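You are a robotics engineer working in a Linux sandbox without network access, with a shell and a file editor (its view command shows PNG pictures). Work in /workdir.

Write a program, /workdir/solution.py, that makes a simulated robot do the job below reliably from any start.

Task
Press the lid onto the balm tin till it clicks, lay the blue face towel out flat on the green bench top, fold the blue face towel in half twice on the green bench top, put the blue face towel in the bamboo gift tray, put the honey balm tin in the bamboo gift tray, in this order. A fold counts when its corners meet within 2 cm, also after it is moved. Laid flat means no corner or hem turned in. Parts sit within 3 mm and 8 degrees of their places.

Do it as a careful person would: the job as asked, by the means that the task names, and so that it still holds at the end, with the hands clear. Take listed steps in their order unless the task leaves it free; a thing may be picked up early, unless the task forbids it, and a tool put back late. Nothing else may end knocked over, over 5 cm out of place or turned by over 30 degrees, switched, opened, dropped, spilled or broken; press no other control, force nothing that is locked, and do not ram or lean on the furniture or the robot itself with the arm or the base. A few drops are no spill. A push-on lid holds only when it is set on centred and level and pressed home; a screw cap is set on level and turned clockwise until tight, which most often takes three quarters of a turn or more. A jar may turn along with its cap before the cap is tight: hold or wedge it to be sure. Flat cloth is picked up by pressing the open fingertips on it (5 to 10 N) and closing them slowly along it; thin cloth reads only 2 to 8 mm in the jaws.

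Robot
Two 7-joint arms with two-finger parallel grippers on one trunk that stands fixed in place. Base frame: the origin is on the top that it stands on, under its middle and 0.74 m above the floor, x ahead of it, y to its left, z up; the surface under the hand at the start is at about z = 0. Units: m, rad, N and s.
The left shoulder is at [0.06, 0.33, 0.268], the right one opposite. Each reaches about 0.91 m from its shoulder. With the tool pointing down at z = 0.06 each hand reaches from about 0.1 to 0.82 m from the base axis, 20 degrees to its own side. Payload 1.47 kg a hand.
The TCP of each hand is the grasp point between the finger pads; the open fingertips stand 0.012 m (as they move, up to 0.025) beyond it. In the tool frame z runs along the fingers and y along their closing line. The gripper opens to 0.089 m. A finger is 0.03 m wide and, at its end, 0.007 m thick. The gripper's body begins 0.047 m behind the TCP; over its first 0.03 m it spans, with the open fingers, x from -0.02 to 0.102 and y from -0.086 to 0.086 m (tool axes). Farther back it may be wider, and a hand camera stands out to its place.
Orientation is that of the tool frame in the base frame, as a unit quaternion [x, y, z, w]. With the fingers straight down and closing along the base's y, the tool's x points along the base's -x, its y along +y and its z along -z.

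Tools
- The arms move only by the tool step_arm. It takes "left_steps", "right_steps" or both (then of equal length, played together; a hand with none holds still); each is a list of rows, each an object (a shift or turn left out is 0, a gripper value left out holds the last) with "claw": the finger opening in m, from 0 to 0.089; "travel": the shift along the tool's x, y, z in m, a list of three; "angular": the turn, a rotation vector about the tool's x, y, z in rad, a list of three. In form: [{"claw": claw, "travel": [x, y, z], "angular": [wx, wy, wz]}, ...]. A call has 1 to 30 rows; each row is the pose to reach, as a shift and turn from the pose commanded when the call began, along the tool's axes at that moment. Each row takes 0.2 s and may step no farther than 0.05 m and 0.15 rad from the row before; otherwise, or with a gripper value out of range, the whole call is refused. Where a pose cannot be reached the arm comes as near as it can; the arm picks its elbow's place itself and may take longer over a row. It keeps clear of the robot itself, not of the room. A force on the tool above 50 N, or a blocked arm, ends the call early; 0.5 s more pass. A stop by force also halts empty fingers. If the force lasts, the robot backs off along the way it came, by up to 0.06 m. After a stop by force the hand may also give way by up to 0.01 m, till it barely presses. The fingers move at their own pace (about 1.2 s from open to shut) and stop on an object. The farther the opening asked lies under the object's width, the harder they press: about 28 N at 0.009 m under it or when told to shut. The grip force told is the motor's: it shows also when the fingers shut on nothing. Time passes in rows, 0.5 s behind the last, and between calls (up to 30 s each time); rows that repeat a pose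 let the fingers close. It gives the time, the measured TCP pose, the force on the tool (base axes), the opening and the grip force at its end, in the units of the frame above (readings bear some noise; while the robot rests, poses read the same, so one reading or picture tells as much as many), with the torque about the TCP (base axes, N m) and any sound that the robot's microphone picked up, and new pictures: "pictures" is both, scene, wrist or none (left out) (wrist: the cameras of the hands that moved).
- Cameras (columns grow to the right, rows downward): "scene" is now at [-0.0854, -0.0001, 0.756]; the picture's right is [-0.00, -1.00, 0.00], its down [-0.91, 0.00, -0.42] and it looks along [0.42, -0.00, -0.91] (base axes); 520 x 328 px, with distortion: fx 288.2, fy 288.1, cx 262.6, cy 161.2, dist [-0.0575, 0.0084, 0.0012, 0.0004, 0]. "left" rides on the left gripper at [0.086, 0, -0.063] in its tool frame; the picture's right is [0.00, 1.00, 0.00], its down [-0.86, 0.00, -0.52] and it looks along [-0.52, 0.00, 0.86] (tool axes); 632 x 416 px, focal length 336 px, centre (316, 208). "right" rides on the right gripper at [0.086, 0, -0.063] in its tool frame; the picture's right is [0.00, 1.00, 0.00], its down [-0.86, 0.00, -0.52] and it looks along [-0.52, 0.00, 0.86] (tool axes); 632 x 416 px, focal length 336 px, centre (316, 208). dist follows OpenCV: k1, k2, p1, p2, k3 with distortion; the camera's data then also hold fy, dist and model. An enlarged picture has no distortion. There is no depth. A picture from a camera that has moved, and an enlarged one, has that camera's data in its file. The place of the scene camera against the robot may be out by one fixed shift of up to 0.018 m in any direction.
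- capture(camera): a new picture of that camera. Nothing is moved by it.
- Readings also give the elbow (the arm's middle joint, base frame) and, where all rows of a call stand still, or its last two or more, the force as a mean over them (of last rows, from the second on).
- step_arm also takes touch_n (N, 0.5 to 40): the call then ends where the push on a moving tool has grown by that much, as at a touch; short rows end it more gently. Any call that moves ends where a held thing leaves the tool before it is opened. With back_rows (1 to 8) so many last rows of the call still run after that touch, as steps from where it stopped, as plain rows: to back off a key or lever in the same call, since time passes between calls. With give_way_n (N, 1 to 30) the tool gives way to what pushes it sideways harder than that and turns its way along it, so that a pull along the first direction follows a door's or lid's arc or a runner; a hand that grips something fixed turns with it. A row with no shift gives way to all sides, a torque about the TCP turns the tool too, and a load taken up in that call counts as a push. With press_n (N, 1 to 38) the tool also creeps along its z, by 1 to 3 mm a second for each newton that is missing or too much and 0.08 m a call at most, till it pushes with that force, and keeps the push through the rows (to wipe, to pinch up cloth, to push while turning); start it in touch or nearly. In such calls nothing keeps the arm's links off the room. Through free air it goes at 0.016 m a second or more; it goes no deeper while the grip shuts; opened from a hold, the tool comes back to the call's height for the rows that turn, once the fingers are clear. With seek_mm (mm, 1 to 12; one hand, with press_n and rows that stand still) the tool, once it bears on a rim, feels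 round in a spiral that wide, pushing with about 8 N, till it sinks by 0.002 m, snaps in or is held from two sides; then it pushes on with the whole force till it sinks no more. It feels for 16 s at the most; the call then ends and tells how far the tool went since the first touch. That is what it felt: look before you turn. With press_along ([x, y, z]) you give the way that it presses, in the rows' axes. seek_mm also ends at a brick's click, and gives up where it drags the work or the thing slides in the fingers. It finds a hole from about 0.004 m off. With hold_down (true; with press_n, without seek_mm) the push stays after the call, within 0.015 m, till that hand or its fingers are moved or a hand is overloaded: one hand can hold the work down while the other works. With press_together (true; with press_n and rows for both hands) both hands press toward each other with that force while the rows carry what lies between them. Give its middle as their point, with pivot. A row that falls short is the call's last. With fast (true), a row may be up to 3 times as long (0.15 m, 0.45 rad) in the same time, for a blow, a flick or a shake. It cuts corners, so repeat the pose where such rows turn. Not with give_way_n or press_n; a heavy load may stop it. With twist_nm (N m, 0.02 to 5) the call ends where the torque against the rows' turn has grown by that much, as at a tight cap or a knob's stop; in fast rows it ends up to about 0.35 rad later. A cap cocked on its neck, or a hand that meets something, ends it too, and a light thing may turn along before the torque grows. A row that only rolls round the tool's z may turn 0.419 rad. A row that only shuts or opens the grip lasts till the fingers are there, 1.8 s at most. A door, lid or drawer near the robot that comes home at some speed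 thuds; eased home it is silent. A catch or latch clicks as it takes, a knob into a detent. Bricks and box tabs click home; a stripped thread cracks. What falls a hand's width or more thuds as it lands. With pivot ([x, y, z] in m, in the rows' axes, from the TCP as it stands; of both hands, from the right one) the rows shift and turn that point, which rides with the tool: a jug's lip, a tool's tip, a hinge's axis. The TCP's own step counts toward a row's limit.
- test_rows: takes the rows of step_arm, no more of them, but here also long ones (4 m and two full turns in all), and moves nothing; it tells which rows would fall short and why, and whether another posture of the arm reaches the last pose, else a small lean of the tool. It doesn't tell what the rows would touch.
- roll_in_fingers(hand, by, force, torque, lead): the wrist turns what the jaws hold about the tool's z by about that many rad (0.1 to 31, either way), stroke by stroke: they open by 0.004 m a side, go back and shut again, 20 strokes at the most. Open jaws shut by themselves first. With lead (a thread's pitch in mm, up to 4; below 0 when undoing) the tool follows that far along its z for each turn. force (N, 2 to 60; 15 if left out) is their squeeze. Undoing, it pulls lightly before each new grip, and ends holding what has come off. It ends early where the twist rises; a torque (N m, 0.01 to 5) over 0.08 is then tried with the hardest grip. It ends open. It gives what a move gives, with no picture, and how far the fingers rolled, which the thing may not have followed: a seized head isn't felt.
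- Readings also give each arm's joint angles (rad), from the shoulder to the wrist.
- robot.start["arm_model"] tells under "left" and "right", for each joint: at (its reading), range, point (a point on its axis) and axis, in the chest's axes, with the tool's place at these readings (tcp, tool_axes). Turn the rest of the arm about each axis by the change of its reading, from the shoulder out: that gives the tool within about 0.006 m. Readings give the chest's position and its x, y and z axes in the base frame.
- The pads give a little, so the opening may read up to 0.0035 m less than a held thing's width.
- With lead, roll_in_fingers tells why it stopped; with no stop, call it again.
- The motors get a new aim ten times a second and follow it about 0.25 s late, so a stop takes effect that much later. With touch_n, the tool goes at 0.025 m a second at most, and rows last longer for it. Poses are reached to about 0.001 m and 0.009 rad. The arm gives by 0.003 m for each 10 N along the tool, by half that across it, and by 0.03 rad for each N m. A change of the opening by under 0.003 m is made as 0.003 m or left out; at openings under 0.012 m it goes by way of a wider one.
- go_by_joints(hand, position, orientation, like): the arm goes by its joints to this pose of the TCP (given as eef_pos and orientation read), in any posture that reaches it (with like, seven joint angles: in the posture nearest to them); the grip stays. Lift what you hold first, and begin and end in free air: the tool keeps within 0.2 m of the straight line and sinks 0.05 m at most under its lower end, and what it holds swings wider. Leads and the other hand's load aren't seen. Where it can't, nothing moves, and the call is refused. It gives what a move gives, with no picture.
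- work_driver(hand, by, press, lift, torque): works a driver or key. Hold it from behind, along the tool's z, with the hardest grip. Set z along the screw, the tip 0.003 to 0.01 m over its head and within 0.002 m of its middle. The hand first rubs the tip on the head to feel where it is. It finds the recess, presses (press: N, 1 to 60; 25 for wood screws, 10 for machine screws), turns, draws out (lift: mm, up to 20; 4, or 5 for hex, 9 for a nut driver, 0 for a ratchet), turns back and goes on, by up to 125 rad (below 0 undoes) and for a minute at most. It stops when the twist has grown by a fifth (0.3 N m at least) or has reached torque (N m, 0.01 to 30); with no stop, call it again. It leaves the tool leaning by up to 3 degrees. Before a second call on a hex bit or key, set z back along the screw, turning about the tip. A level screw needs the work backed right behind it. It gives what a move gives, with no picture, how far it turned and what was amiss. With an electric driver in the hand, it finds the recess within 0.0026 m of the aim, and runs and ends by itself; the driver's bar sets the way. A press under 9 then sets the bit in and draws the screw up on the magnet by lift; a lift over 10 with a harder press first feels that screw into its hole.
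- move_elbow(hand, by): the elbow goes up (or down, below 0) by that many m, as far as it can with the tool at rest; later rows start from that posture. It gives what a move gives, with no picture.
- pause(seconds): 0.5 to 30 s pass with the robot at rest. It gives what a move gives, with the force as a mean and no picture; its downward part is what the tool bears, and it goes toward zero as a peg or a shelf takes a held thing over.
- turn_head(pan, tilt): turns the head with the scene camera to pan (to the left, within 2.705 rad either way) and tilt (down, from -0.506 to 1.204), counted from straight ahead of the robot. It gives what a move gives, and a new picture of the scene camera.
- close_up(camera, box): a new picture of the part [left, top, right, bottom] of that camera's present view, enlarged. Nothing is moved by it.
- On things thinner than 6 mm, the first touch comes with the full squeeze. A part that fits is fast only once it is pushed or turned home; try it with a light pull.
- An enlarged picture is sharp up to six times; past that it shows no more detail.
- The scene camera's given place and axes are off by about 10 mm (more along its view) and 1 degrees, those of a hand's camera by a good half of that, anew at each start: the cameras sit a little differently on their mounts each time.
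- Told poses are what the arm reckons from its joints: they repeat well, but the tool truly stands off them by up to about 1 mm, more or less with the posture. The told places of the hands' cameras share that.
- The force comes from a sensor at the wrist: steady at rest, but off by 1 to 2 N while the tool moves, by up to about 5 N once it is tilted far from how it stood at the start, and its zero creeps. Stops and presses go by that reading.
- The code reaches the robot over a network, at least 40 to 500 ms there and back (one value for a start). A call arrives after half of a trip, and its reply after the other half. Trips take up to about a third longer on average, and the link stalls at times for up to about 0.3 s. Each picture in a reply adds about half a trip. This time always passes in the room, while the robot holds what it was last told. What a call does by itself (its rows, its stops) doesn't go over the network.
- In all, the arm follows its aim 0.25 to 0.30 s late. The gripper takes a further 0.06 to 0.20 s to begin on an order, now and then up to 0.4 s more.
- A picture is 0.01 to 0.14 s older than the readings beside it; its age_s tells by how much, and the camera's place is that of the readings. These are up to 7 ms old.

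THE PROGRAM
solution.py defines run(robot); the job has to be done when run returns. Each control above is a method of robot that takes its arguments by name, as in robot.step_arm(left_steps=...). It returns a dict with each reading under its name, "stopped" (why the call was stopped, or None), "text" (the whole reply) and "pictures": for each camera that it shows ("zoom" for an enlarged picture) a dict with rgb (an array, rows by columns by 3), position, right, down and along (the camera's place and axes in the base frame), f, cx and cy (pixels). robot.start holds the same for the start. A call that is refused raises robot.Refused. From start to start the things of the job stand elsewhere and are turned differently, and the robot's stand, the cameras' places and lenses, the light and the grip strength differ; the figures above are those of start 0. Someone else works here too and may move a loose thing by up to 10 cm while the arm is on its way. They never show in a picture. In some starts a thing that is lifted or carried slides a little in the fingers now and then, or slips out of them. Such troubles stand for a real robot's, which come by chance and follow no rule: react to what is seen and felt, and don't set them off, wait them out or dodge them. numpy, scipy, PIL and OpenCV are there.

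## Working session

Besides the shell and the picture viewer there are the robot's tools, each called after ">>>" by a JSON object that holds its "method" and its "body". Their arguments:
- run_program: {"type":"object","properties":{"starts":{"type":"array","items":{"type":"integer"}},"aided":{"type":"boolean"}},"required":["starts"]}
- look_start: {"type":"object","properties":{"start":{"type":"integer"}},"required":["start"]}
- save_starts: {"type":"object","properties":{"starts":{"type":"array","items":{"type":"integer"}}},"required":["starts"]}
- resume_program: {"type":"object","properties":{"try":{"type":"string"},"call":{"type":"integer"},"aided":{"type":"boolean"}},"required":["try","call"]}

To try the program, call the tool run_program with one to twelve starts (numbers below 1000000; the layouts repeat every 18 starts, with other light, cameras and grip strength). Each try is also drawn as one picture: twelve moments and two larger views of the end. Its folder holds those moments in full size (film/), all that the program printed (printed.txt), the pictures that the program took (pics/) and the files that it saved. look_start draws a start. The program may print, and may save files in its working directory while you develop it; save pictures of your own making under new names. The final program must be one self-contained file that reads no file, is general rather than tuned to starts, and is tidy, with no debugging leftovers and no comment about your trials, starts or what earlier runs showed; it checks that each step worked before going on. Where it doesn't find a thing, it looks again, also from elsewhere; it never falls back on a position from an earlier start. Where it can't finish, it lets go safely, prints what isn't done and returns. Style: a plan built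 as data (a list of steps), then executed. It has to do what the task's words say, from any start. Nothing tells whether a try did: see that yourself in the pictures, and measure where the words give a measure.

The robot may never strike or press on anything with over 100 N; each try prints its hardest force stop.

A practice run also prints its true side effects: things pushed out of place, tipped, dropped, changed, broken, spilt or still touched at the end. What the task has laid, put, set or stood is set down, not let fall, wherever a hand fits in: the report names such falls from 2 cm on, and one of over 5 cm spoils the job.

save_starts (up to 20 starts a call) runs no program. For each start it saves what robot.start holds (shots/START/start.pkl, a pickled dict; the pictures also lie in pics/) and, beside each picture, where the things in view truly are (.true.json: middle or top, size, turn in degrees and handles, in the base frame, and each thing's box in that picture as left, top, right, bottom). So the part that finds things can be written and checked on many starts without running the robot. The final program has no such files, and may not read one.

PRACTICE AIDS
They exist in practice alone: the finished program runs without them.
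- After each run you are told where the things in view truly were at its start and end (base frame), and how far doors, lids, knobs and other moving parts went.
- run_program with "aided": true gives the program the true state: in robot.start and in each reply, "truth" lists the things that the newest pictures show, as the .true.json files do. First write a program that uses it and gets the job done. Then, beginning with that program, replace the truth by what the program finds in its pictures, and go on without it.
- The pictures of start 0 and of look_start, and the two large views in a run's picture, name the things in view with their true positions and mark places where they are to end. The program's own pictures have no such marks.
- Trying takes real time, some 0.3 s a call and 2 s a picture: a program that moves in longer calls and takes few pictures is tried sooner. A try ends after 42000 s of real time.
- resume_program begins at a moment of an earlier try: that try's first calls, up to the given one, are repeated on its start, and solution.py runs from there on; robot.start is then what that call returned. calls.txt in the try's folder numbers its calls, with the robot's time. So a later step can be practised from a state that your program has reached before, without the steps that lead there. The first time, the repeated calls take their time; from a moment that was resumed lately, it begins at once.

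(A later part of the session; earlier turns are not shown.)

```bash
cd /workdir && cat src/d_work.py src/e_tin.py
```

```text
# ---------------------------------------------------------------- the work place

PARKED = {"left": pose((0.36, 0.46), 0.25, 0.4), "right": pose((0.36, -0.30), 0.30, 0.1)}


def looking_down(hand, xy, height, heading=0.0):
    """The pose that holds a hand's camera plumb over a point, with the fingers out of its way."""
    p = pose(xy, height, heading, 0.35 * way(heading))
    p[:3] -= axes(p) @ [0.086, 0, -0.063 - TIP]
    return p


class Bench:
    """What the hands' cameras have shown of the work place."""

    def __init__(self, rig):
        self.rig = rig
        self.fingertips = {hand: [] for hand in SIDE}
        self.tints = dict.fromkeys(SIDE)
        self.bare = np.zeros(GRID.shape[:2], bool)
        self.discs = {}
        self.tray = None

    def look(self, hand):
        picture = self.rig.call("capture", camera=hand)["pictures"][hand]
        seen = find_fingertips(picture) if self.rig.width(hand) > OPEN - 0.001 else None
        if seen is not None:
            self.fingertips[hand].append(seen)
        if not self.fingertips[hand]:
            raise Trouble(f"the {hand} camera doesn't show its fingertips")
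        view = View(picture, mount_error(np.median(self.fingertips[hand], axis=0)), self.tints[hand])
        self.tints[hand] = view.tint
        known = view.from_above(view.known)
        self.bare[known] = view.bare()[known]
        return view

    def look_from(self, hand, p):
        self.rig.travel({hand: p}, claw=OPEN, rest=1)
        return self.look(hand)

    def park(self, *hands):
        self.rig.travel({hand: PARKED[hand] for hand in hands}, claw=OPEN)

    def find_walls(self):
        for xy, heading in (((0.33, -0.25), 2.4), ((0.36, -0.28), 2.1), ((0.38, -0.18), 2.6)):
            walls = find_walls(self.look_from("right", pose(xy, 0.31, heading)))
            if walls is not None:
                self.rig.walls = walls
                return self.park("right")
        raise Trouble("the bench's edges are not in sight")

    def find_tray(self):
        x = self.rig.walls[0] - 0.24
        places = [(x, 0.3), (x, 0.1), (x, 0.5), (x - 0.1, 0.3)] if self.tray is None else [self.tray["middle"], (x, 0.3)]
        for _ in range(6):
            view = self.look_from("left", looking_down("left", places.pop(0), 0.46))
            tray = find_tray(view)
            if tray and tray["whole"]:
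                self.tray = tray
                return tray
            places = ([tray["middle"]] if tray else []) + places + [(x, 0.2), (x, 0.4)]
        raise Trouble("the tray is not in sight")

    def find_disc(self, kind):
        """Looks round the left arm's base till the lid or the tin shows; gives its rough place."""
        sweep = [(-0.1, 0.33), (-1.1, 0.27), (0.9, 0.31), (-0.7, 0.48), (0.3, 0.45), (1.8, 0.28), (-0.55, 0.25), (0.4, 0.25)]
        while kind not in self.discs and sweep:
            outward, distance = sweep.pop(0)
            view = self.look_from("left", pose(BASE["left"] + distance * way(outward), 0.2, outward))
            self.discs.update({name: disc["place"] for name, disc in find_discs(view).items()})
        if kind not in self.discs:
            raise Trouble(f"the {kind} is not in sight")
        return self.discs[kind]

    def free_spot(self, clearance, cost):
        """The bare spot in the left hand's reach where a cost, given on the grid, is least."""
        bare = ~opened(~self.bare, 3)
        room = CELL * cv2.distanceTransform(bare.astype(np.uint8), cv2.DIST_L2, 5)
        fit = ((room > clearance) & (away(BASE["left"]) > 0.14) & (away(BASE["left"]) < 0.6) & (away((0, 0)) > 0.2)
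               & (GRID[..., 0] < self.rig.walls[0] - 0.17) & (GRID[..., 0] > 0.02) & (GRID[..., 1] > -0.16))
        if not fit.any():
            raise Trouble("no free spot is in sight")
        return GRID[fit][cost[fit].argmin()]


def away(xy):
    return np.linalg.norm(GRID - np.asarray(xy)[:2], axis=-1)


def beyond(value, limit):
    return np.maximum(0, value - limit)


# ---------------------------------------------------------------- the tin and its lid

DISC_WIDTH = 0.054
GRIP_DEPTH = {"lid": 0.0105, "tin": 0.019}      # of the fingertips under the top
TIN_TOP, CLOSED_TOP = 0.026, 0.028
CARRY = 0.035                                   # how far a carried thing is lifted


def disc_grip(place, z, heading, lean):
    """The pose for a round thing, leaning back about the closing line, with the fingers' lowest edge at z."""
    xy = np.asarray(place)[:2] - 0.025 * lean * way(heading)
    return pose(xy, z + 0.015 * np.sin(lean) - shortening(DISC_WIDTH), heading, -lean * way(heading))


def least_lean(place, heading):
    return next((a for a in np.arange(0, 0.46, 0.025) if overreach("left", disc_grip(place, 0, heading, a)) == 0), None)


class Tin:
    """The left hand's work on the tin. Once it is shut, it is known by its lid."""

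    def __init__(self, rig, bench):
        self.rig, self.bench = rig, bench
        self.spot = None
        self.clicked = False

    def choose_grip(self, kind, place, slope, lean):
        """The heading and lean that keep the fingers clear of other things and across the thing's slope."""
        options = []
        for turn in np.arange(-1.5, 1.51, 0.15):
            heading = azimuth("left", place) + turn
            needed = least_lean(place, heading)
            line = across(way(heading))
            if needed is None or gap(place, BASE["left"]) - 0.086 * abs(np.sin(turn)) < 0.1:
                continue
            fingers = np.array([[place[:2] + side * out * line + along * way(heading)
                                 for out in (0.036, 0.041, 0.046) for along in (-0.015, 0, 0.015)] for side in (-1, 1)])
            cost = ((~self.bench.bare[cell(fingers)]).mean(1) ** 2).sum() + 6 * abs(slope @ line) + needed + 0.1 * abs(turn)
            for name, other in self.bench.discs.items():
                cost += 200 * (name != kind) * beyond(0.036, np.linalg.norm(fingers - other[:2], axis=-1).min())
            options.append((cost, heading, max(needed, lean)))
        if not options:
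            raise Trouble(f"the {kind} is out of reach")
        return min(options)[1:]

    def sight(self, kind, lean=0.0):
        """Hovers over the lid or tin, which may have been moved, till it lies right under the fingers."""
        for _ in range(5):
            place = self.bench.find_disc(kind)
            heading, slant = self.choose_grip(kind, place, np.zeros(2), lean)
            seen = find_discs(self.bench.look_from("left", backed(disc_grip(place, place[2], heading, slant), 0.09)))
            del self.bench.discs[kind]
            self.bench.discs.update({name: disc["place"] for name, disc in seen.items()})
            if kind in seen and gap(seen[kind]["place"], place) < 0.025:
                return seen[kind]
        raise Trouble(f"the {kind} is not where it showed")

    def squeeze(self):
        self.rig.set_claw(["left"], 0.03)
        self.check_hold()

    def check_hold(self):
        if not 0.046 < self.rig.width("left") < 0.06:
            raise Trouble("the left hand holds neither tin nor lid")

    def pick(self, kind, depth, lean=0.0):
        """Takes the lid or tin; gives the lean of the grip."""
        disc = self.sight(kind, lean)
        place = disc["place"]
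        heading, lean = self.choose_grip(kind, place, disc["slope"], lean)
        grip = disc_grip(place, max(0.0015, place[2] - depth), heading, lean)
        self.rig.move({"left": [backed(grip, 0.07), backed(grip, depth + 0.008)]}, claw=0.074)
        if self.rig.move({"left": grip}, step=0.004, touch_n=3):
            short = self.rig.pose("left")[2] - grip[2]
            if short > depth - 0.006:
                raise Trouble(f"a finger came down on the {kind}")
            self.rig.move({"left": raised(grip, grip[2] + short + 0.0045)})
        self.squeeze()
        return lean

    def set_down(self, over, drop, press=None):
        """Carries the held thing to a pose above its place, lowers it till it bears, and lets go."""
        self.rig.travel({"left": over}, height=max(over[2], self.rig.pose("left")[2] + CARRY))
        self.check_hold()
        if not self.rig.move({"left": raised(over, over[2] - drop)}, step=0.0025, touch_n=2):
            raise Trouble("nothing bore the thing that was set down")
        self.check_hold()
        if press:
            self.rig.call("step_arm", left_steps=[{}] * 4, press_n=press)
        self.rig.set_claw(["left"], 0.08)

    def move_to(self, kind, depth, spot, heading, floor=0.0):
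        """Stands the lid or tin on a spot."""
        lean = self.pick(kind, depth, least_lean(spot, heading))
        held = self.rig.pose("left")
        top = self.bench.discs.pop(kind)[2]
        over = disc_grip(spot, 0, heading, lean)
        body = GRIP_DEPTH["lid"] + 0.0015 if depth == GRIP_DEPTH["lid"] else TIN_TOP
        self.set_down(raised(over, held[2] - top + body + floor + 0.012), 0.024)
        self.bench.discs[kind] = np.r_[spot, body + floor]

    def centre(self, spot, z, heading):
        """Squeezes a thing from two sides, which centres it under the hand; ends holding it."""
        self.rig.move({"left": disc_grip(spot, z, heading + np.pi / 4, 0)})
        self.squeeze()
        self.rig.set_claw(["left"], 0.08)
        self.rig.move({"left": disc_grip(spot, z, heading - np.pi / 4, 0)})
        self.squeeze()

    def work_spot(self, kind, *others):
        place = self.bench.find_disc(kind)
        cost = away(place) + 20 * beyond(0.28, away(BASE["left"]))
        for other in others:
            cost = cost + 20 * beyond(0.115, away(other))
        return self.bench.free_spot(0.06, cost)

    def stand(self):
        """Stands the open tin level on a known spot of the bench."""
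        self.spot, self.clicked = None, False
        spot = self.work_spot("tin", self.bench.find_disc("lid"))
        heading = azimuth("left", spot)
        self.move_to("tin", GRIP_DEPTH["tin"], spot, heading)
        self.centre(spot, 0.008, heading)
        self.rig.set_claw(["left"], 0.08)
        self.spot = spot

    def stands(self):
        if self.spot is None:
            return False
        tin = self.sight("tin")
        return gap(tin["place"], self.spot) < 0.006 and tin["place"][2] < TIN_TOP + 0.008

    def cover(self):
        """Sets the lid on the tin, centred and level."""
        spot, heading = self.work_spot("lid", self.spot), azimuth("left", self.spot)
        self.move_to("lid", GRIP_DEPTH["lid"], spot, heading)
        self.centre(spot, 0.002, heading)
        del self.bench.discs["lid"]
        self.set_down(disc_grip(self.spot, TIN_TOP + 0.008, heading - np.pi / 4, 0), 0.022, press=5)
        self.bench.discs["lid"] = np.r_[self.spot, CLOSED_TOP]

    def covered(self):
        lid = self.sight("lid")
        return (gap(lid["place"], self.spot) < 0.007 and abs(lid["place"][2] - CLOSED_TOP - 0.001) < 0.006
                and np.linalg.norm(lid["slope"]) < 0.1)

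    def press(self):
        """Pushes on the lid's middle with the shut fingertips, harder and harder, till it clicks."""
        place = self.sight("lid")["place"]
        over = pose(place, CLOSED_TOP + 0.012, self.rig.pose("left")[3])
        self.rig.move({"left": raised(over, 0.07)}, claw=0.0, rest=5)
        self.rig.move({"left": over})
        self.rig.move({"left": raised(over, CLOSED_TOP - 0.004)}, step=0.0025, touch_n=3)
        for force in (12, 22, 31, 38):
            heard = self.rig.call("step_arm", left_steps=[{}] * 7, press_n=force).get("heard", "")
            if "snap" in heard or "click" in heard:
                self.clicked = True
                break
        self.rig.move({"left": raised(over, 0.07)})
```

```bash
cd /workdir && cat src/f_towel.py; cat dev/exp_head.py dev/log.py dev/build.sh
```

```text
# ---------------------------------------------------------------- the towel

INWARD = {"left": -np.pi / 2, "right": np.pi / 2}      # from each hand to the other, while both hold the towel
LAYING = [(0.03, 1.02), (0.2, 0.9), (0.54, 0.66), (0.85, 0.36), (1.05, 0.12), (1.12, 0.06)]  # ahead and up, in towel widths
HEM_INSET, END_INSET = 0.02, 0.06                       # of a grip from its corner
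FOLDING = {1: ([(0.03, 0.04), (0.2, 0.08), (0.45, 0.09), (0.7, 0.06), (0.86, 0.04), (1, 0.024)], 0.028),
           2: ([(0.03, 0.04), (0.2, 0.10), (0.45, 0.13), (0.7, 0.09), (0.88, 0.05), (1, 0.032)], 0.036)}


class Towel:
    """Both hands' work on the towel."""

    def __init__(self, rig, bench):
        self.rig, self.bench = rig, bench
        self.place = None
        self.cloth, self.corners = None, None
        self.twist = {}         # of each holding hand's heading against the way to the other grip

    def zone(self):
        """The far left corner of where the towel is spread out."""
        tray = self.bench.tray
        edge = tray["middle"][1] - tray["size"][1] / 2 - abs(tray["length"][0]) * tray["size"][0] / 2
        return np.array([min(0.58, self.rig.walls[0] - 0.08), max(edge - 0.075, self.rig.walls[1] + TOWEL_LENGTH + 0.12)])

    def look(self, z=0.005):
        """Looks down on the whole towel."""
        if gap(self.rig.pose("left"), PARKED["left"]) > 0.02:
            self.bench.park("left")
        middle = self.zone() - [TOWEL_WIDTH / 2, TOWEL_LENGTH / 2]
        places = [middle - [0.04, 0.08] if self.place is None else self.place, middle, middle + [0, 0.25], middle - [0.12, 0]]
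        for height in (0.48, 0.5, 0.56, 0.6, 0.6, 0.6, 0.6):
            xy = np.clip((places.pop(0) if places else middle) + [0.02, 0], [0.3, self.rig.walls[1] + 0.22], [self.rig.walls[0] - 0.15, 0.2])
            cloth = find_cloth(self.bench.look_from("right", in_reach("right", looking_down("right", xy, height))), z)
            if cloth and cloth.whole:
                self.cloth, self.place = cloth, cloth.middle
                return cloth
            if cloth:
                places.insert(0, (cloth.points.min(0) + cloth.points.max(0)) / 2)
        raise Trouble("the towel is not in sight as a whole")

    def grip(self, hand, xy, along, later, lean=(0.0, 0.0)):
        """The pose for a pinch that closes across `along`, such that the wrist can turn that to a later pose's heading."""
        options = []
        for twist in np.pi * np.arange(-2, 3):
            heading = later[3] + wrap(angle(along) - later[3]) + twist
            p = in_reach(hand, pose(xy, 0, heading, lean), way(heading))
            winding = max(abs(heading - azimuth(hand, xy)), abs(later[3] + twist - azimuth(hand, later)))
            cost = 5 * max(0.0, winding - 2.3) + 0.5 * (twist != 0) + 50 * overreach(hand, p) + 100 * self.crowding(p)
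            options.append((cost, twist, p))
        cost, self.twist[hand], p = min(options, key=lambda option: option[0])
        return p

    def crowding(self, p):
        """How far the gripper's body would come too near to a wall."""
        body = p[:2] + np.array([[0.11, 0.035, -0.1], [0.11, -0.035, -0.1], [0, 0.07, -0.1], [0, -0.07, -0.1],
                                 [-0.05, 0, -0.2]]) @ axes(p)[:2].T
        return max(0.0, body[:, 0].max() + 0.012 - self.rig.walls[0], self.rig.walls[1] + 0.012 - body[:, 1].min())

    def tip_grip(self, hand, corner, along, later):
        """The pose and opening that scoop up a whole tip, with both fingers on the bench."""
        return self.grip(hand, corner.place + 0.035 * corner.inward, along, later), 0.08 if corner.opening > 1.15 else 0.065

    def hem_grip(self, hand, corner, along, later, inset=HEM_INSET, layers=1):
        """The pose and opening that take a hem, with one finger beside it on the bench and one on the cloth."""
        hem = max(corner.edges, key=lambda edge: edge @ along)
        onto = across(hem) * np.sign(across(hem) @ corner.inward)
        width = 0.033 + 0.005 * layers
        return self.grip(hand, corner.place + inset * hem + (width / 2 - 0.007) * onto, along, later,
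                         onto * 0.0033 * layers / width), width

    def sight(self, hand, corner, layers=1, reach=0.03):
        """The corner as the hand over it sees it."""
        cloth = find_cloth(self.bench.look(hand), 0.002 + 0.003 * layers)
        near = [c for c in (cloth.corners(15 if layers == 1 else 24) if cloth else [])
                if gap(c.place, corner.place) < reach and c.inward @ corner.inward > 0.7]
        print("      sight", hand, corner.place, [(c.place, np.round(np.degrees([angle(e) for e in c.edges]))) for c in near])
        if not near:
            raise Trouble("the towel's corner is not where it showed")
        return min(near, key=lambda c: gap(c.place, corner.place))

    def take(self, corners, plan, layers=1):
        """Looks at the corners from close by and pinches them; `plan` gives the hands' grips for them."""
        grips = plan(corners)
        self.rig.travel({hand: backed(p, 0.085) for hand, (p, _) in grips.items()}, claw=OPEN, rest=1,
                        ahead={hand: [p] for hand, (p, _) in grips.items()})
        corners = {hand: self.sight(hand, corner, layers) for hand, corner in corners.items()}
        self.pinch(plan(corners))
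        return corners

    def pinch(self, grips, force=7):
        def down_to(*heights):
            return {hand: [backed(p, z - shortening(width)) for z in heights] for hand, (p, width) in grips.items()}

        self.rig.move(down_to(0.06, 0.025), step=0.02, claw={hand: width for hand, (_, width) in grips.items()}, rest=1)
        self.rig.move(down_to(-0.006), step=0.005, touch_n=2.5)
        for shares in ((1, 1, 1, 0.5), (0,)):
            self.rig.call("step_arm", press_n=force, **{hand + "_steps": [{"claw": width * share} for share in shares]
                                                        for hand, (_, width) in grips.items()})
        self.check_hold(*grips)

    def check_hold(self, *hands):
        for hand in hands:
            if not 0.0015 < self.rig.width(hand) < 0.03:
                raise Trouble(f"the {hand} hand doesn't hold the towel")

    def release(self, *hands, width=0.02):
        self.rig.set_claw(hands, width)
        self.rig.move({hand: backed(self.rig.pose(hand), 0.07) for hand in hands}, step=0.025)

    def take_tip(self, hand, corner, later):
        self.take({hand: corner}, lambda seen: {hand: self.tip_grip(hand, seen[hand], seen[hand].inward, later)})

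    def take_hem(self, corners, later):
        """Pinches a hem near both its ends."""
        def plan(seen):
            along = unit(seen["left"].place - seen["right"].place)
            return {hand: (self.tip_grip if corner.opening < 1.15 else self.hem_grip)(hand, corner, -SIDE[hand] * along, later[hand])
                    for hand, corner in seen.items()}

        return self.take(corners, plan)

    def held_at(self, x, z, span):
        """The poses of both hands that hold a stretch of the towel across the middle of its zone."""
        middle = self.zone()[1] - TOWEL_LENGTH / 2
        return {hand: in_reach(hand, pose((x, middle + SIDE[hand] * span / 2), z, INWARD[hand] + self.twist.get(hand, 0)), way(0))
                for hand in SIDE}

    def lay(self, longest, depth):
        """Hangs the towel up between the hands, draws it taut and lays it down away from the robot."""
        last = self.zone()[0] - 0.02
        first = max(0.19, last - 1.12 * depth)
        here = {hand: self.rig.pose(hand) for hand in SIDE}
        span = min(gap(*here.values()), longest - 0.01) - 0.01
        hung = self.held_at(first, 1.1 * depth, span)
        self.rig.move({hand: [raised(here[hand], max(0.1, here[hand][2])), raised((here[hand] + hung[hand]) / 2, hung[hand][2]),
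                              hung[hand]] for hand in SIDE}, step=0.035, rest=2)
        self.rig.move(self.held_at(first, 1.1 * depth, longest), step=0.004, touch_n=2)
        span = gap(self.rig.pose("left"), self.rig.pose("right")) - 0.004
        self.check_hold(*SIDE)
        self.note("hung")
        path = [self.held_at(first + (last - first) * ahead / 1.12, up * depth, span) for ahead, up in LAYING]
        self.rig.move({hand: [poses[hand] for poses in path] for hand in SIDE}, step=0.03)
        self.note("laid")
        self.release(*SIDE)
        self.place = self.zone() - [depth / 2, TOWEL_LENGTH / 2]

    def lay_by_tips(self, cloth):
        """Lifts the towel by a tip, trails it over the bench, and lays it out by that tip and the trailing one."""
        self.twist = {}
        later = self.held_at(0.2, 0.3, 0.45)
        tips = cloth.corners()
        if not tips:
            raise Trouble("the towel shows no corner")
        self.take_tip("right", max(tips, key=lambda c: gap(c.place, cloth.middle) - 0.05 * c.opening), later["right"])
        self.note("tip")
        start, heading = self.zone() - [0.2, 0.02], INWARD["right"] + self.twist["right"]
        here = self.rig.pose("right")
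        trail = [in_reach("right", pose(start - [0, by], z, heading)) for by, z in ((0, 0.49), (0.08, 0.435), (0.25, 0.355), (0.37, 0.245))]
        self.rig.move({"right": [raised(here, 0.12), in_reach("right", raised((here + trail[0]) / 2, 0.4)), trail[0]]}, rest=3, ahead={"right": trail})
        self.rig.move({"right": trail}, step=0.035)
        self.check_hold("right")
        cloth = find_cloth(self.bench.look_from("left", in_reach("left", looking_down("left", start - [0, 0.02], 0.33))))
        tips = cloth.corners() if cloth else []
        if not tips:
            raise Trouble("the towel's trailing tip is not in sight")
        self.take_tip("left", max(tips, key=lambda c: c.place[1]), later["left"])
        self.note("second tip")
        self.lay(0.47, 0.24)

    def long_hem(self, cloth):
        """The corners at the ends of a long hem that lies open on top, if there is one."""
        options = []
        for a, b in combinations(cloth.corners(), 2):
            misfit = abs(gap(a.place, b.place) - TOWEL_LENGTH)
            if misfit > 0.06 or max(a.opening, b.opening) > 2.0:
                continue
            edge = cloth.edge_along(a.place, b.place)
            print("      hem", a.place, b.place, round(gap(a.place, b.place), 3), round(a.opening, 2), round(b.opening, 2), round(edge, 3))
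            if edge > 0.015:
                slant = abs(unit(b.place - a.place)[0])
                options.append((misfit + 0.02 * slant - min(edge, 0.04) - 0.02 * (a.place[0] + b.place[0]), a, b))
        if not options:
            return None
        return dict(zip(SIDE, sorted(min(options, key=lambda option: option[0])[1:], key=lambda c: -c.place[1])))

    def spread(self):
        """One round towards a flat towel."""
        cloth = self.cloth
        corners = self.long_hem(cloth)
        if corners is None:
            return self.lay_by_tips(cloth)
        self.twist = {}
        self.take_hem(corners, self.held_at(0.2, 0.3, 0.37))
        self.note("hem")
        self.lay(TOWEL_LENGTH - 0.02, TOWEL_WIDTH)

    def measure(self, layers):
        """Looks at the towel as a four-sided figure; gives its left, far, right and near sides' lengths and its misfit."""
        quad, stray = self.look(0.002 + 0.003 * layers).quad()
        self.corners = [Corner(quad[i], [unit(quad[j % 4] - quad[i]) for j in (i - 1, i + 1)]) for i in range(4)]
        sides = np.linalg.norm(np.roll(quad, -1, 0) - quad, axis=1)
        print("      quad", quad.ravel(), sides, round(stray, 4), round(self.cloth.spread, 3))
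        return sides, stray

    def flat(self):
        sides, stray = self.measure(1)
        return stray < 0.012 and (np.abs(sides - [TOWEL_WIDTH, TOWEL_LENGTH] * 2) < 0.016).all()

    def fold(self, held, goals, ahead, inset, layers):
        """Carries the held corners over to the goal corners, lets them down there and lets go."""
        arch, landing = FOLDING[layers]
        starts = {hand: self.rig.pose(hand) for hand in held}

        def course(corners):
            ways = {}
            for hand, corner in corners.items():
                hem = min(corner.edges, key=lambda edge: abs(edge @ ahead))
                end = corner.place + inset * hem - landing * ahead
                ways[hand] = [pose(starts[hand][:2] + share * (end - starts[hand][:2]), z, starts[hand][3], starts[hand][4:])
                              for share, z in arch]
            return ways

        dragged = {hand: Corner(corner.place - 0.015 * ahead, corner.edges) for hand, corner in goals.items()}
        self.rig.move({hand: poses[:-1] for hand, poses in course(dragged).items()}, step=0.025, rest=2)
        self.note("short")
        seen = {hand: self.sight(hand, corner, layers) for hand, corner in dragged.items()}
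        self.rig.move({hand: poses[-1] for hand, poses in course(seen).items()}, step=0.01)
        self.check_hold(*held)
        self.note("over", zoom=True)
        self.release(*held, width=0.015 + 0.005 * layers)
        self.place = np.mean([corner.place for corner in goals.values()], axis=0) - 0.08 * ahead

    def fold_once(self):
        """Folds the near hem onto the far one."""
        near_left, far_left, far_right, near_right = self.corners
        goals = {"left": far_left, "right": far_right}
        ahead = unit(far_left.place + far_right.place - near_left.place - near_right.place)
        held = self.take_hem({"left": near_left, "right": near_right},
                             {hand: pose(goal.place, 0, INWARD[hand]) for hand, goal in goals.items()})
        self.note("pinched")
        self.fold(held, goals, ahead, HEM_INSET, 1)

    def take_end(self, hand, corner, towards, inset, layers, later):
        """Pinches all layers of a short side, so far from its far corner."""
        along = unit(towards.place - corner.place)
        return self.take({hand: corner}, lambda seen: {hand: self.hem_grip(
            hand, seen[hand], along, pose(later, 0, angle(along)), inset, layers)}, layers)

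    def fold_twice(self):
        """Folds the right end onto the left one."""
        near_left, far_left, far_right, near_right = self.corners
        held = self.take_end("right", far_right, near_right, END_INSET, 2, far_left.place)
        self.note("pinched")
        ahead = unit(near_left.place + far_left.place - near_right.place - far_right.place)
        self.fold(held, {"right": far_left}, ahead, END_INSET, 2)

    def pack(self):
        """Draws the folded towel by its open end over the tray's rim and lets it down inside."""
        near_left, far_left, far_right, near_right = self.corners
        tray = self.bench.tray
        self.take_end("left", far_left, near_left, END_INSET, 4, tray["middle"])
        self.note("pinched")
        held = self.rig.pose("left")
        ahead = unit(near_left.place + far_left.place - near_right.place - far_right.place)
        heading = held[3] + wrap(angle(tray["length"]) - angle(ahead))
        aside = (gap(near_left.place, far_left.place) / 2 - END_INSET) * -across(tray["length"])

        def over(by, z, lean):
            return pose(tray["middle"] + aside + (by - tray["size"][1] / 2) * tray["length"], z, heading, -lean * tray["length"])

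        self.rig.move({"left": [pose(held[:2] + 0.01 * ahead, 0.05, held[3], -0.45 * ahead), over(-0.03, 0.085, 0.6), over(0.14, 0.085, 0.6)]}, step=0.025)
        self.note("over the rim")
        self.rig.move({"left": [over(0.2, 0.06, 0.5), over(0.225, 0.025, np.linalg.norm(held[4:]))]}, step=0.02)
        self.note("down")
        self.release("left", width=0.035)
        self.place = tray["middle"]
TIN, LID, TW = "honey balm tin", "balm tin lid", "blue face towel"
def setup(robot):
    L = Logged(robot); r = Rig(L); b = Bench(r); t = Tin(r, b); w = Towel(r, b)
    def note(tag, pic=True, zoom=False):
        if pic: L.capture(camera="scene")
        if zoom: L.close_up(camera="scene", box=[200, 40, 460, 204])
        L.show(tag, r, "left", "right", things=[TW])
    w.note = note
    return L, r, b, t, w
def resumed(robot, walls, tray, yaw=0.0):
    """state as after the survey"""
    L, r, b, t, w = setup(robot)
    r.walls = np.array(walls); b.tray = {"middle": np.array(tray), "length": way(np.pi / 2 + np.radians(yaw)), "size": np.array([0.215, 0.34]), "whole": True}
    return L, r, b, t, w


# ================= development only =================
import time as _time, pickle as _pickle, json as _json
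np.set_printoptions(precision=3, suppress=True, linewidth=200)
_MODEL = {'arm_model': {'left': {'at': [1.34617, -0.38781, -1.11195, 2.07921, -0.36442, 1.26065, -2.75937], 'range': [[-3.05433, 3.05433], [-2.02458, 2.05949], [-3.05433, 3.05433], [-0.05236, 3.15905], [-3.05433, 3.05433], [-1.65806, 3.10669], [-3.05433, 3.05433]], 'point': [[0.06, 0.33, 0.0], [0.06, 0.33, 0.0], [0.0353, 0.438, 0.2713], [0.086, 0.4275, 0.2801], [0.4196, 0.3236, 0.2448], [0.4196, 0.3236, 0.2448], [0.4902, 0.2954, 0.1479]], 'axis': [[0.0, 0.0, -1.0], [0.9749, 0.2228, 0.0], [0.0842, -0.3686, -0.9258], [0.2469, 0.9078, -0.339], [-0.8843, 0.3542, 0.3043], [0.372, 0.9282, 0.0006], [-0.0012, -0.0002, 1.0]], 'slides': [False, False, False, False, False, False, False], 'tcp': [0.4904, 0.2954, -0.0019], 'tool_axes': [[-1.0, -0.001, -0.0012], [-0.001, 1.0, 0.0002], [0.0012, 0.0002, -1.0]]}, 'right': {'at': [0.90809, -0.39985, -0.27943, 2.18306, -0.1103, 1.34495, -2.46702], 'range': [[-3.05433, 3.05433], [-2.02458, 2.05949], [-3.05433, 3.05433], [-0.05236, 3.15905], [-3.05433, 3.05433], [-1.65806, 3.10669], [-3.05433, 3.05433]], 'point': [[0.06, -0.33, 0.0], [0.06, -0.33, 0.0], [-0.0102, -0.4199, 0.2699], [0.0298, -0.3922, 0.2896], [0.3094, -0.1797, 0.2882], [0.3094, -0.1797, 0.2882], [0.3688, -0.1321, 0.1913]], 'axis': [[0.0, 0.0, 1.0], [-0.7884, 0.6152, 0.0], [-0.2395, -0.3069, 0.9211], [-0.6014, 0.7917, 0.1074], [0.7614, 0.6087, -0.2231], [-0.6244, 0.7811, 0.0002], [0.0005, 0.0006, -1.0]], 'slides': [False, False, False, False, False, False, False], 'tcp': [0.3689, -0.1321, 0.0415], 'tool_axes': [[-1.0, 0.0002, -0.0005], [0.0002, 1.0, 0.0006], [0.0005, 0.0006, -1.0]]}}, 'chest position': [-0.0001, -0.0, 0.2678]}
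class Logged:
    def __init__(self, robot):
        self._r, self.Refused, self.n, self.t0, self.quiet = robot, robot.Refused, 0, _time.time(), False
        self.start = dict(robot.start)
        if "arm_model" not in self.start: self.start["arm_model"] = _MODEL["arm_model"]
        self.truths = {}
        self._note(self.start)
        self.last = self.start
    def _note(self, out):
        for t in out.get("truth", []): self.truths[t["name"]] = t
    def __getattr__(self, name):
        def f(**kw):
            out = getattr(self._r, name)(**kw)
            self.n += 1; self._note(out)
            if "left_eef_pos" in out: self.last = out
            notes = [l[:200] for l in out["text"].split("\n") if not l.startswith(("left_","right_","chest","head","clock","stopped in","picture")) and "joints allow" not in l and "times; it has" not in l]
            st = out.get("stopped") or ""
            notes = [n for n in notes if n != "taken" and not n.startswith("stops so far")]
            if notes or (st and "as much as was asked" not in st) or name == "go_by_joints": print(f"   [{self.n}] {name}", st[:120], notes)
            if out.get("pictures") and out.get("truth"):
                with open("truth.jsonl", "a") as g: g.write(_json.dumps({"n": self.n, "cams": {k: np.asarray(p["position"]).tolist() for k, p in out["pictures"].items()}, "state": {k: v for k, v in out.items() if k.startswith(("left_","right_","clock"))}, "truth": out["truth"]}) + "\n")
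            return out
        return f
    def show(self, tag, rig, *hands, things=()):
        o = self.last
        s = f"[{self.n}] t={o['clock']} real={_time.time()-self.t0:.0f} {tag}"
        for h in hands: s += f" | {h[0]} {np.round(rig.pose(h),4)} F{o[h+'_wrist_force']} w={o[h+'_width']} g={o[h+'_gripper_force']}"
        for n in things:
            t = self.truths.get(n)
            if t and n == "blue face towel": s += f"\n      own {t['own_corners']} open {t['lies_open']} top {t['top_z']}"
            elif t: s += f"\n      {n} {t['centre']} tilt {t.get('tilt')}"
        print(s)
#!/bin/bash
# usage: dev/build.sh <<EOF def run... ; builds an experiment
cat /workdir/src/[a-y]_*.py /workdir/dev/log.py /workdir/dev/exp_head.py - > /workdir/solution.py
python3 -m py_compile /workdir/solution.py
```

```bash
cd /workdir && ls runs | tail -8 && tail -1 runs/032_start19/truth.jsonl | python3 -m json.tool --compact | cut -c1-2500; cat runs/032_start19/printed.txt | cut -c1-260; ls runs/032_start19 runs/032_start19/pics; nproc
```

```text
025_start19
026_start19
027_start19
028_start19
029_start19
030_start19
031_start19
032_start19
{"n":59,"cams":{"scene":[-0.0861,0.0048,0.7556]},"state":{},"truth":[{"name":"balm tin lid","centre":[0.097,0.176,0.006],"size":[0.054,0.054,0.012],"yaw":-11.0,"tilt":0,"foot_top_z":[0.0,0.012]},{"name":"blue face towel","centre":[0.479,0.318,0.018],"corners":[[0.426,0.424,0.042],[0.392,0.229,0.02],[0.538,0.2,0.021],[0.563,0.413,0.011]],"top_z":0.046,"own_corners":[[0.557,0.396,0.008],[0.551,0.407,0.011],[0.563,0.413,0.011],[0.559,0.405,0.026]],"lies_open":0.26},{"name":"green bench top","top":[0.314,0.005,0.0],"size":[1.19,0.755],"yaw":-90.0},{"name":"bamboo gift tray inside","top":[0.475,0.335,0.005],"size":[0.2,0.326],"yaw":-9.0},{"name":"honey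 balm tin","centre":[0.286,0.235,0.022],"size":[0.051,0.051,0.026],"yaw":45.0,"tilt":0,"foot_top_z":[0.009,0.035]},{"name":"bamboo gift tray","centre":[0.475,0.335,0.014],"size":[0.215,0.34,0.028],"yaw":-9.0,"tilt":0,"foot_top_z":[0.0,0.028]},{"name":"balm board","centre":[0.257,0.3,0.005],"size":[0.17,0.085,0.009],"yaw":-90.0,"tilt":0,"foot_top_z":[0.0,0.009]}]}
      quad [ 0.297  0.071  0.593  0.072  0.604 -0.335  0.31  -0.336] [0.296 0.407 0.294 0.408] 0.0074 0.994
True
[4] t=134.2 real=4 flat | l [ 0.361  0.46   0.248  0.392  0.005 -0.003] F[0.0, -0.3, 0.0] w=0.0888 g=0.1 | r [ 0.409 -0.13   0.369 -0.002  0.352 -0.006] F[-0.2, 0.0, -0.6] w=0.0888 g=0.0
      own [[0.594, 0.071, 0.009], [0.298, 0.074, 0.006], [0.313, -0.343, 0.003], [0.6, -0.339, 0.006]] open 0.99 top 0.01
      sight left [0.297 0.071] [(array([0.293, 0.076]), array([-92.,   1.]))]
      sight right [ 0.31  -0.336] [(array([ 0.314, -0.342]), array([ 5., 96.]))]
[12] t=148.0 real=45 pinched | l [ 0.307  0.055  0.003 -1.52   0.095 -0.005] F[-0.2, 0.6, 7.1] w=0.0036 g=25.9 | r [ 0.327 -0.32   0.003  1.625  0.097  0.013] F[0.8, 0.4, 8.3] w=0.0048 g=17.7
      own [[0.583, 0.075, 0.009], [0.304, 0.071, 0.018], [0.327, -0.342, 0.003], [0.594, -0.342, 0.007]] open 0.97 top 0.018
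[14] t=151.9 real=69 short | l [ 0.515  0.054  0.035 -1.517  0.089 -0.002] F[-0.1, 0.1, -0.1] w=0.0027 g=26.3 | r [ 0.525 -0.317  0.034  1.625  0.086  0.012] F[-0.3, 0.3, 0.0] w=0.0048 g=17.3
      own [[0.584, 0.075, 0.009], [0.513, 0.069, 0.049], [0.525, -0.339, 0.035], [0.593, -0.342, 0.007]] open 0.57 top 0.05
      sight left [0.578 0.072] [(array([0.575, 0.078]), array([-177.,  -87.]))]
      sight right [ 0.589 -0.335] [(array([ 0.594, -0.345]), array([ 90., 174.]))]
[19] t=154.2 real=87 over | l [ 0.548  0.057  0.024 -1.52   0.096 -0.003] F[0.0, -1.0, 0.3] w=0.0027 g=26.1 | r [ 0.566 -0.324  0.025  1.616  0.099  0.016] F[-0.3, 1.3, -0.2] w=0.0048 g=16.7
      own [[0.584, 0.075, 0.009], [0.545, 0.073, 0.039], [0.566, -0.346, 0.025], [0.596, -0.341, 0.007]] open 0.51 top 0.039
      quad [ 0.439  0.07   0.589  0.073  0.601 -0.345  0.458 -0.344] [0.151 0.418 0.143 0.414] 0.0046 0.506
[25] t=166.9 real=110 folded once | l [ 0.361  0.461  0.25   0.397 -0.002 -0.   ] F[0.3, -0.3, -0.2] w=0.0888 g=0.0 | r [ 0.487 -0.131  0.368  0.01   0.35  -0.002] F[-0.1, 0.2, -0.5] w=0.0888 g=0.0
      own [[0.584, 0.074, 0.009], [0.572, 0.071, 0.01], [0.597, -0.343, 0.016], [0.596, -0.342, 0.005]] open 0.52 top 0.022
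      sight right [ 0.601 -0.345] [(array([ 0.6  , -0.344]), array([ 91., 180.]))]
[32] t=178.5 real=151 pinched | l [ 0.361  0.461  0.25   0.397 -0.002 -0.   ] F[0.3, -0.3, -0.1] w=0.0888 g=0.0 | r [ 0.542 -0.328  0.004 -0.006  0.011  0.162] F[0.1, 2.2, 6.9] w=0.0063 g=20.2
      own [[0.586, 0.061, 0.009], [0.574, 0.057, 0.01], [0.585, -0.346, 0.034], [0.584, -0.347, 0.011]] open 0.49 top 0.034
[34] t=183.2 real=190 short | l [ 0.361  0.461  0.25   0.397 -0.002 -0.   ] F[0.4, -0.1, -0.2] w=0.0888 g=0.0 | r [ 0.532 -0.022  0.043 -0.008  0.005  0.158] F[-0.4, -0.2, -0.1] w=0.0057 g=18.8
      own [[0.586, 0.061, 0.009], [0.574, 0.058, 0.01], [0.576, -0.032, 0.072], [0.571, -0.045, 0.048]] open 0.29 top 0.073
      sight right [0.59  0.058] [(array([0.588, 0.06 ]), array([-178.,  -85.]))]
[38] t=185.2 real=209 over | l [ 0.361  0.461  0.25   0.397 -0.002 -0.   ] F[0.4, -0.2, -0.1] w=0.0888 g=0.0 | r [ 0.531  0.022  0.032 -0.01   0.013  0.158] F[-0.2, -0.5, -0.2] w=0.0057 g=18.3
      own [[0.586, 0.061, 0.009], [0.574, 0.058, 0.01], [0.574, 0.01, 0.061], [0.565, -0.003, 0.041]] open 0.27 top 0.07
      quad [ 0.441  0.055  0.588  0.066  0.6   -0.151  0.449 -0.147] [0.147 0.217 0.151 0.202] 0.0056 0.258
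[43] t=190.6 real=227 folded twice | l [ 0.361  0.461  0.25   0.397 -0.002 -0.   ] F[0.3, -0.3, -0.1] w=0.0888 g=0.1 | r [ 0.492 -0.008  0.369  0.     0.35  -0.002] F[-0.3, 0.1, -0.5] w=0.0888 g=0.0
      own [[0.586, 0.061, 0.008], [0.574, 0.058, 0.009], [0.581, 0.065, 0.013], [0.578, 0.042, 0.026]] open 0.27 top 0.047
      sight left [0.588 0.066] [(array([0.58 , 0.059]), array([-177.,  -86.]))]
[50] t=202.6 real=279 pinched | l [ 0.522  0.034  0.011  0.069  0.017 -0.254] F[-0.9, -3.2, 10.7] w=0.0111 g=24.1 | r [ 0.492 -0.008  0.369  0.     0.35  -0.002] F[-0.4, 0.1, -0.5] w=0.0888 g=0.0
      own [[0.569, 0.065, 0.008], [0.563, 0.059, 0.019], [0.569, 0.068, 0.03], [0.569, 0.042, 0.044]] open 0.24 top 0.044
[52] t=206.4 real=311 over the rim | l [ 0.483  0.308  0.081 -0.134 -0.1   -0.585] F[0.2, -0.3, -0.4] w=0.0099 g=20.8 | r [ 0.492 -0.008  0.369  0.     0.35  -0.002] F[-0.3, 0.0, -0.2] w=0.0888 g=0.0
      own [[0.536, 0.33, 0.07], [0.527, 0.326, 0.078], [0.541, 0.33, 0.094], [0.533, 0.308, 0.112]] open 0.21 top 0.112
[54] t=208.8 real=332 down | l [ 0.498  0.387  0.026 -0.137 -0.04  -0.259] F[0.1, -0.6, 1.3] w=0.0099 g=21.0 | r [ 0.492 -0.008  0.369  0.     0.35  -0.002] F[-0.2, 0.1, -0.4] w=0.0888 g=0.0
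      own [[0.554, 0.396, 0.008], [0.544, 0.403, 0.029], [0.556, 0.404, 0.048], [0.547, 0.383, 0.058]] open 0.24 top 0.059
[59] t=214.2 real=353 packed | l [ 0.426  0.336  0.348 -0.002  0.35   0.002] F[-0.1, 0.2, -0.1] w=0.0885 g=0.2 | r [ 0.492 -0.008  0.369  0.     0.35  -0.002] F[-0.3, 0.0, -0.4] w=0.0888 g=0.1
      own [[0.557, 0.396, 0.008], [0.551, 0.407, 0.011], [0.563, 0.413, 0.011], [0.559, 0.405, 0.026]] open 0.26 top 0.046
runs/032_start19:
calls.txt
film
film.png
pics
printed.txt
solution.py
truth.jsonl

runs/032_start19/pics:
076_right.json
076_right.png
077_left.json
077_left.png
079_right.json
079_right.png
080_zoom.json
080_zoom.png
083_left.json
083_left.png
084_right.json
084_right.png
090_scene.json
090_scene.png
092_scene.json
092_scene.png
093_left.json
093_left.png
094_right.json
094_right.png
096_scene.json
096_scene.png
097_zoom.json
097_zoom.png
103_right.json
103_right.png
104_zoom.json
104_zoom.png
106_right.json
106_right.png
112_scene.json
112_scene.png
114_scene.json
114_scene.png
115_right.json
115_right.png
117_scene.json
117_scene.png
118_zoom.json
118_zoom.png
122_right.json
122_right.png
123_zoom.json
123_zoom.png
125_left.json
125_left.png
131_scene.json
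131_scene.png
133_scene.json
133_scene.png
135_scene.json
135_scene.png
139_left.json
139_left.png
140_scene.json
140_scene.png
2
```

```bash
cd /workdir && cat runs/016_start7/printed.txt | cut -c1-300 | tail -30; echo; cat runs/017_start7/printed.txt | cut -c1-300 | tail -30; echo;  cat runs/018_start7/printed.txt | cut -c1-300 | tail -30; cat dev/data.py dev/tile.py
```

```text
0.01946226251920402
[3] t=158.7 real=19 pinched | r [ 0.529 -0.375  0.029  0.024] F[-0.9, 3.3, 10.3] w=0.0105 g=27.1
      own [[0.581, 0.019, 0.008], [0.557, 0.017, 0.018], [0.581, -0.387, 0.031], [0.583, -0.397, 0.004]] open 0.51 top 0.031
[4] t=160.7 real=29 up | r [ 0.523 -0.304  0.12   0.012] F[0.6, 0.3, 0.3] w=0.0099 g=26.1
      own [[0.581, 0.017, 0.008], [0.558, 0.016, 0.018], [0.576, -0.316, 0.119], [0.571, -0.336, 0.104]] open 0.44 top 0.119
[5] t=164.3 real=46 over | r [ 0.519 -0.015  0.057  0.02 ] F[0.1, -0.2, 0.2] w=0.0099 g=26.0
      own [[0.581, 0.021, 0.008], [0.557, 0.02, 0.018], [0.573, -0.023, 0.056], [0.567, -0.046, 0.043]] open 0.28 top 0.067
[8] t=170.1 real=57 folded
      own [[0.582, 0.021, 0.006], [0.559, 0.023, 0.01], [0.576, 0.025, 0.012], [0.582, 0.015, 0.014]] open 0.28 top 0.039

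[0] t=170.3 real=0 start
      own [[0.582, 0.021, 0.006], [0.559, 0.023, 0.01], [0.576, 0.025, 0.012], [0.582, 0.015, 0.014]] open 0.28 top 0.039
0.0
[3] t=179.2 real=31 pinched | l [0.519 0.017 0.035 0.002] F[0.8, -0.1, 11.3] w=0.0099 g=25.4
      own [[0.58, 0.03, 0.009], [0.558, 0.025, 0.02], [0.577, 0.028, 0.027], [0.58, 0.025, 0.035]] open 0.26 top 0.04
[4] t=182.2 real=51 up | l [ 0.5   -0.048  0.276  0.002] F[-0.1, -0.2, -0.7] w=0.0084 g=21.5
      own [[0.561, -0.031, 0.251], [0.54, -0.037, 0.26], [0.559, -0.037, 0.268], [0.563, -0.041, 0.276]] open 0.08 top 0.277
[5] t=185.5 real=67 over | l [0.446 0.174 0.286 0.   ] F[0.0, -0.1, -0.5] w=0.0084 g=21.0
      own [[0.507, 0.19, 0.261], [0.486, 0.185, 0.27], [0.505, 0.183, 0.278], [0.509, 0.178, 0.287]] open 0.07 top 0.288
[6] t=188.9 real=89 down | l [ 0.446  0.368  0.053 -0.006] F[-0.1, -0.4, 1.0] w=0.0081 g=20.1
      own [[0.487, 0.404, 0.026], [0.484, 0.376, 0.031], [0.495, 0.388, 0.033], [0.509, 0.374, 0.049]] open 0.26 top 0.055
[10] t=196.3 real=117 in tray
      own [[0.48, 0.417, 0.011], [0.467, 0.403, 0.027], [0.486, 0.398, 0.02], [0.501, 0.389, 0.015]] open 0.28 top 0.044

[1] t=181.8 real=15 up | l [0.457 0.146 0.099 0.006] F[-0.1, -0.3, -0.4] w=0.0087 g=21.7
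      own [[0.519, 0.149, 0.075], [0.497, 0.146, 0.085], [0.517, 0.146, 0.092], [0.52, 0.147, 0.101]] open 0.24 top 0.102
[2] t=183.6 real=25 over | l [ 0.456  0.264  0.105 -0.   ] F[0.0, -0.5, -0.2] w=0.0087 g=22.2
      own [[0.519, 0.263, 0.074], [0.496, 0.265, 0.087], [0.514, 0.27, 0.09], [0.517, 0.272, 0.096]] open 0.24 top 0.106
[3] t=185.9 real=38 down | l [ 0.455  0.382  0.046 -0.002] F[-0.2, -0.4, 0.8] w=0.0081 g=21.0
      own [[0.518, 0.384, 0.011], [0.495, 0.386, 0.027], [0.514, 0.39, 0.032], [0.518, 0.39, 0.041]] open 0.26 top 0.047
[7] t=193.2 real=53 in tray
      own [[0.519, 0.383, 0.009], [0.497, 0.391, 0.013], [0.515, 0.394, 0.014], [0.522, 0.394, 0.018]] open 0.26 top 0.04
import json,glob,os,sys,numpy as np,cv2
def load_src(*names):
    ns={}
    exec("".join(open(f).read() for f in sorted(glob.glob('/workdir/src/*.py'))),ns); return ns
def pic(f):
    d=json.load(open(f[:-4]+'.json')); d={k:(np.array(v) if isinstance(v,list) else v) for k,v in d.items()}
    d['rgb']=np.ascontiguousarray(cv2.imread(f)[...,::-1]); return d
def run_pics(run):
    """yields (file, hand, picture, truth dict, state)"""
    T=[json.loads(l) for l in open(run+'/truth.jsonl')] if os.path.exists(run+'/truth.jsonl') else []
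    i=0; known={}
    for f in sorted(glob.glob(run+'/pics/*.png'),key=lambda f:int(os.path.basename(f).split('_')[0])):
        h=f[:-4].split('_')[-1]
        if not os.path.exists(f[:-4]+'.json'): continue
        p=pic(f); st=None
        for j in range(i,len(T)):
            if h in T[j]['cams'] and np.abs(np.array(T[j]['cams'][h])-p['position']).max()<1e-6:
                for k in range(i,j+1):
                    for t in T[k]['truth']: known[t['name']]=t
                st=T[j]; i=j+(len(T[j]['cams'])==1); break
        yield f,h,p,dict(known),st
def views(run, ns):
    """yields (file, hand, picture, view, truth, state), calibrated as the program would be in the end"""
    P=[x for x in run_pics(run) if x[1] in ('left','right')]
    tips={h:[] for h in ('left','right')}
    for f,h,p,T,st in P:
        if st is None or st['state'].get(h+'_width',0.089)>0.088:
            s=ns['find_fingertips'](p)
            if s is not None: tips[h].append(s)
    tints={}
    for f,h,p,T,st in P:
        if os.path.basename(f).startswith('000') or not tips[h]: continue
        v=ns['View'](p,ns['mount_error'](np.median(tips[h],axis=0)),tints.get(h)); v.first=h not in tints; tints[h]=v.tint; v.tips=np.array(tips[h])
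        yield f,h,p,v,T,st
#!/usr/bin/env python3
"""tile.py out cols files..."""
import sys, cv2, numpy as np, os
out, cols = sys.argv[1], int(sys.argv[2])
W = int(os.environ.get("W", 632)); H = int(W * 416 / 632)
ims = []
for f in sys.argv[3:]:
    im = cv2.imread(f)
    s = min(W / im.shape[1], H / im.shape[0])
    im = cv2.resize(im, None, fx=s, fy=s, interpolation=cv2.INTER_AREA if s < 1 else cv2.INTER_CUBIC)
    c = np.zeros((H, W, 3), np.uint8); c[:im.shape[0], :im.shape[1]] = im[:H, :W]
    parts = f.split("/")
    cv2.putText(c, (parts[1][:16] + " " if len(parts) > 2 else "") + os.path.basename(f)[:-4], (4, 14), 0, 0.45, (0, 0, 255), 1)
    ims.append(c)
while len(ims) % cols: ims.append(np.zeros((H, W, 3), np.uint8))
cv2.imwrite(out, np.vstack([np.hstack(ims[i:i + cols]) for i in range(0, len(ims), cols)]))
```

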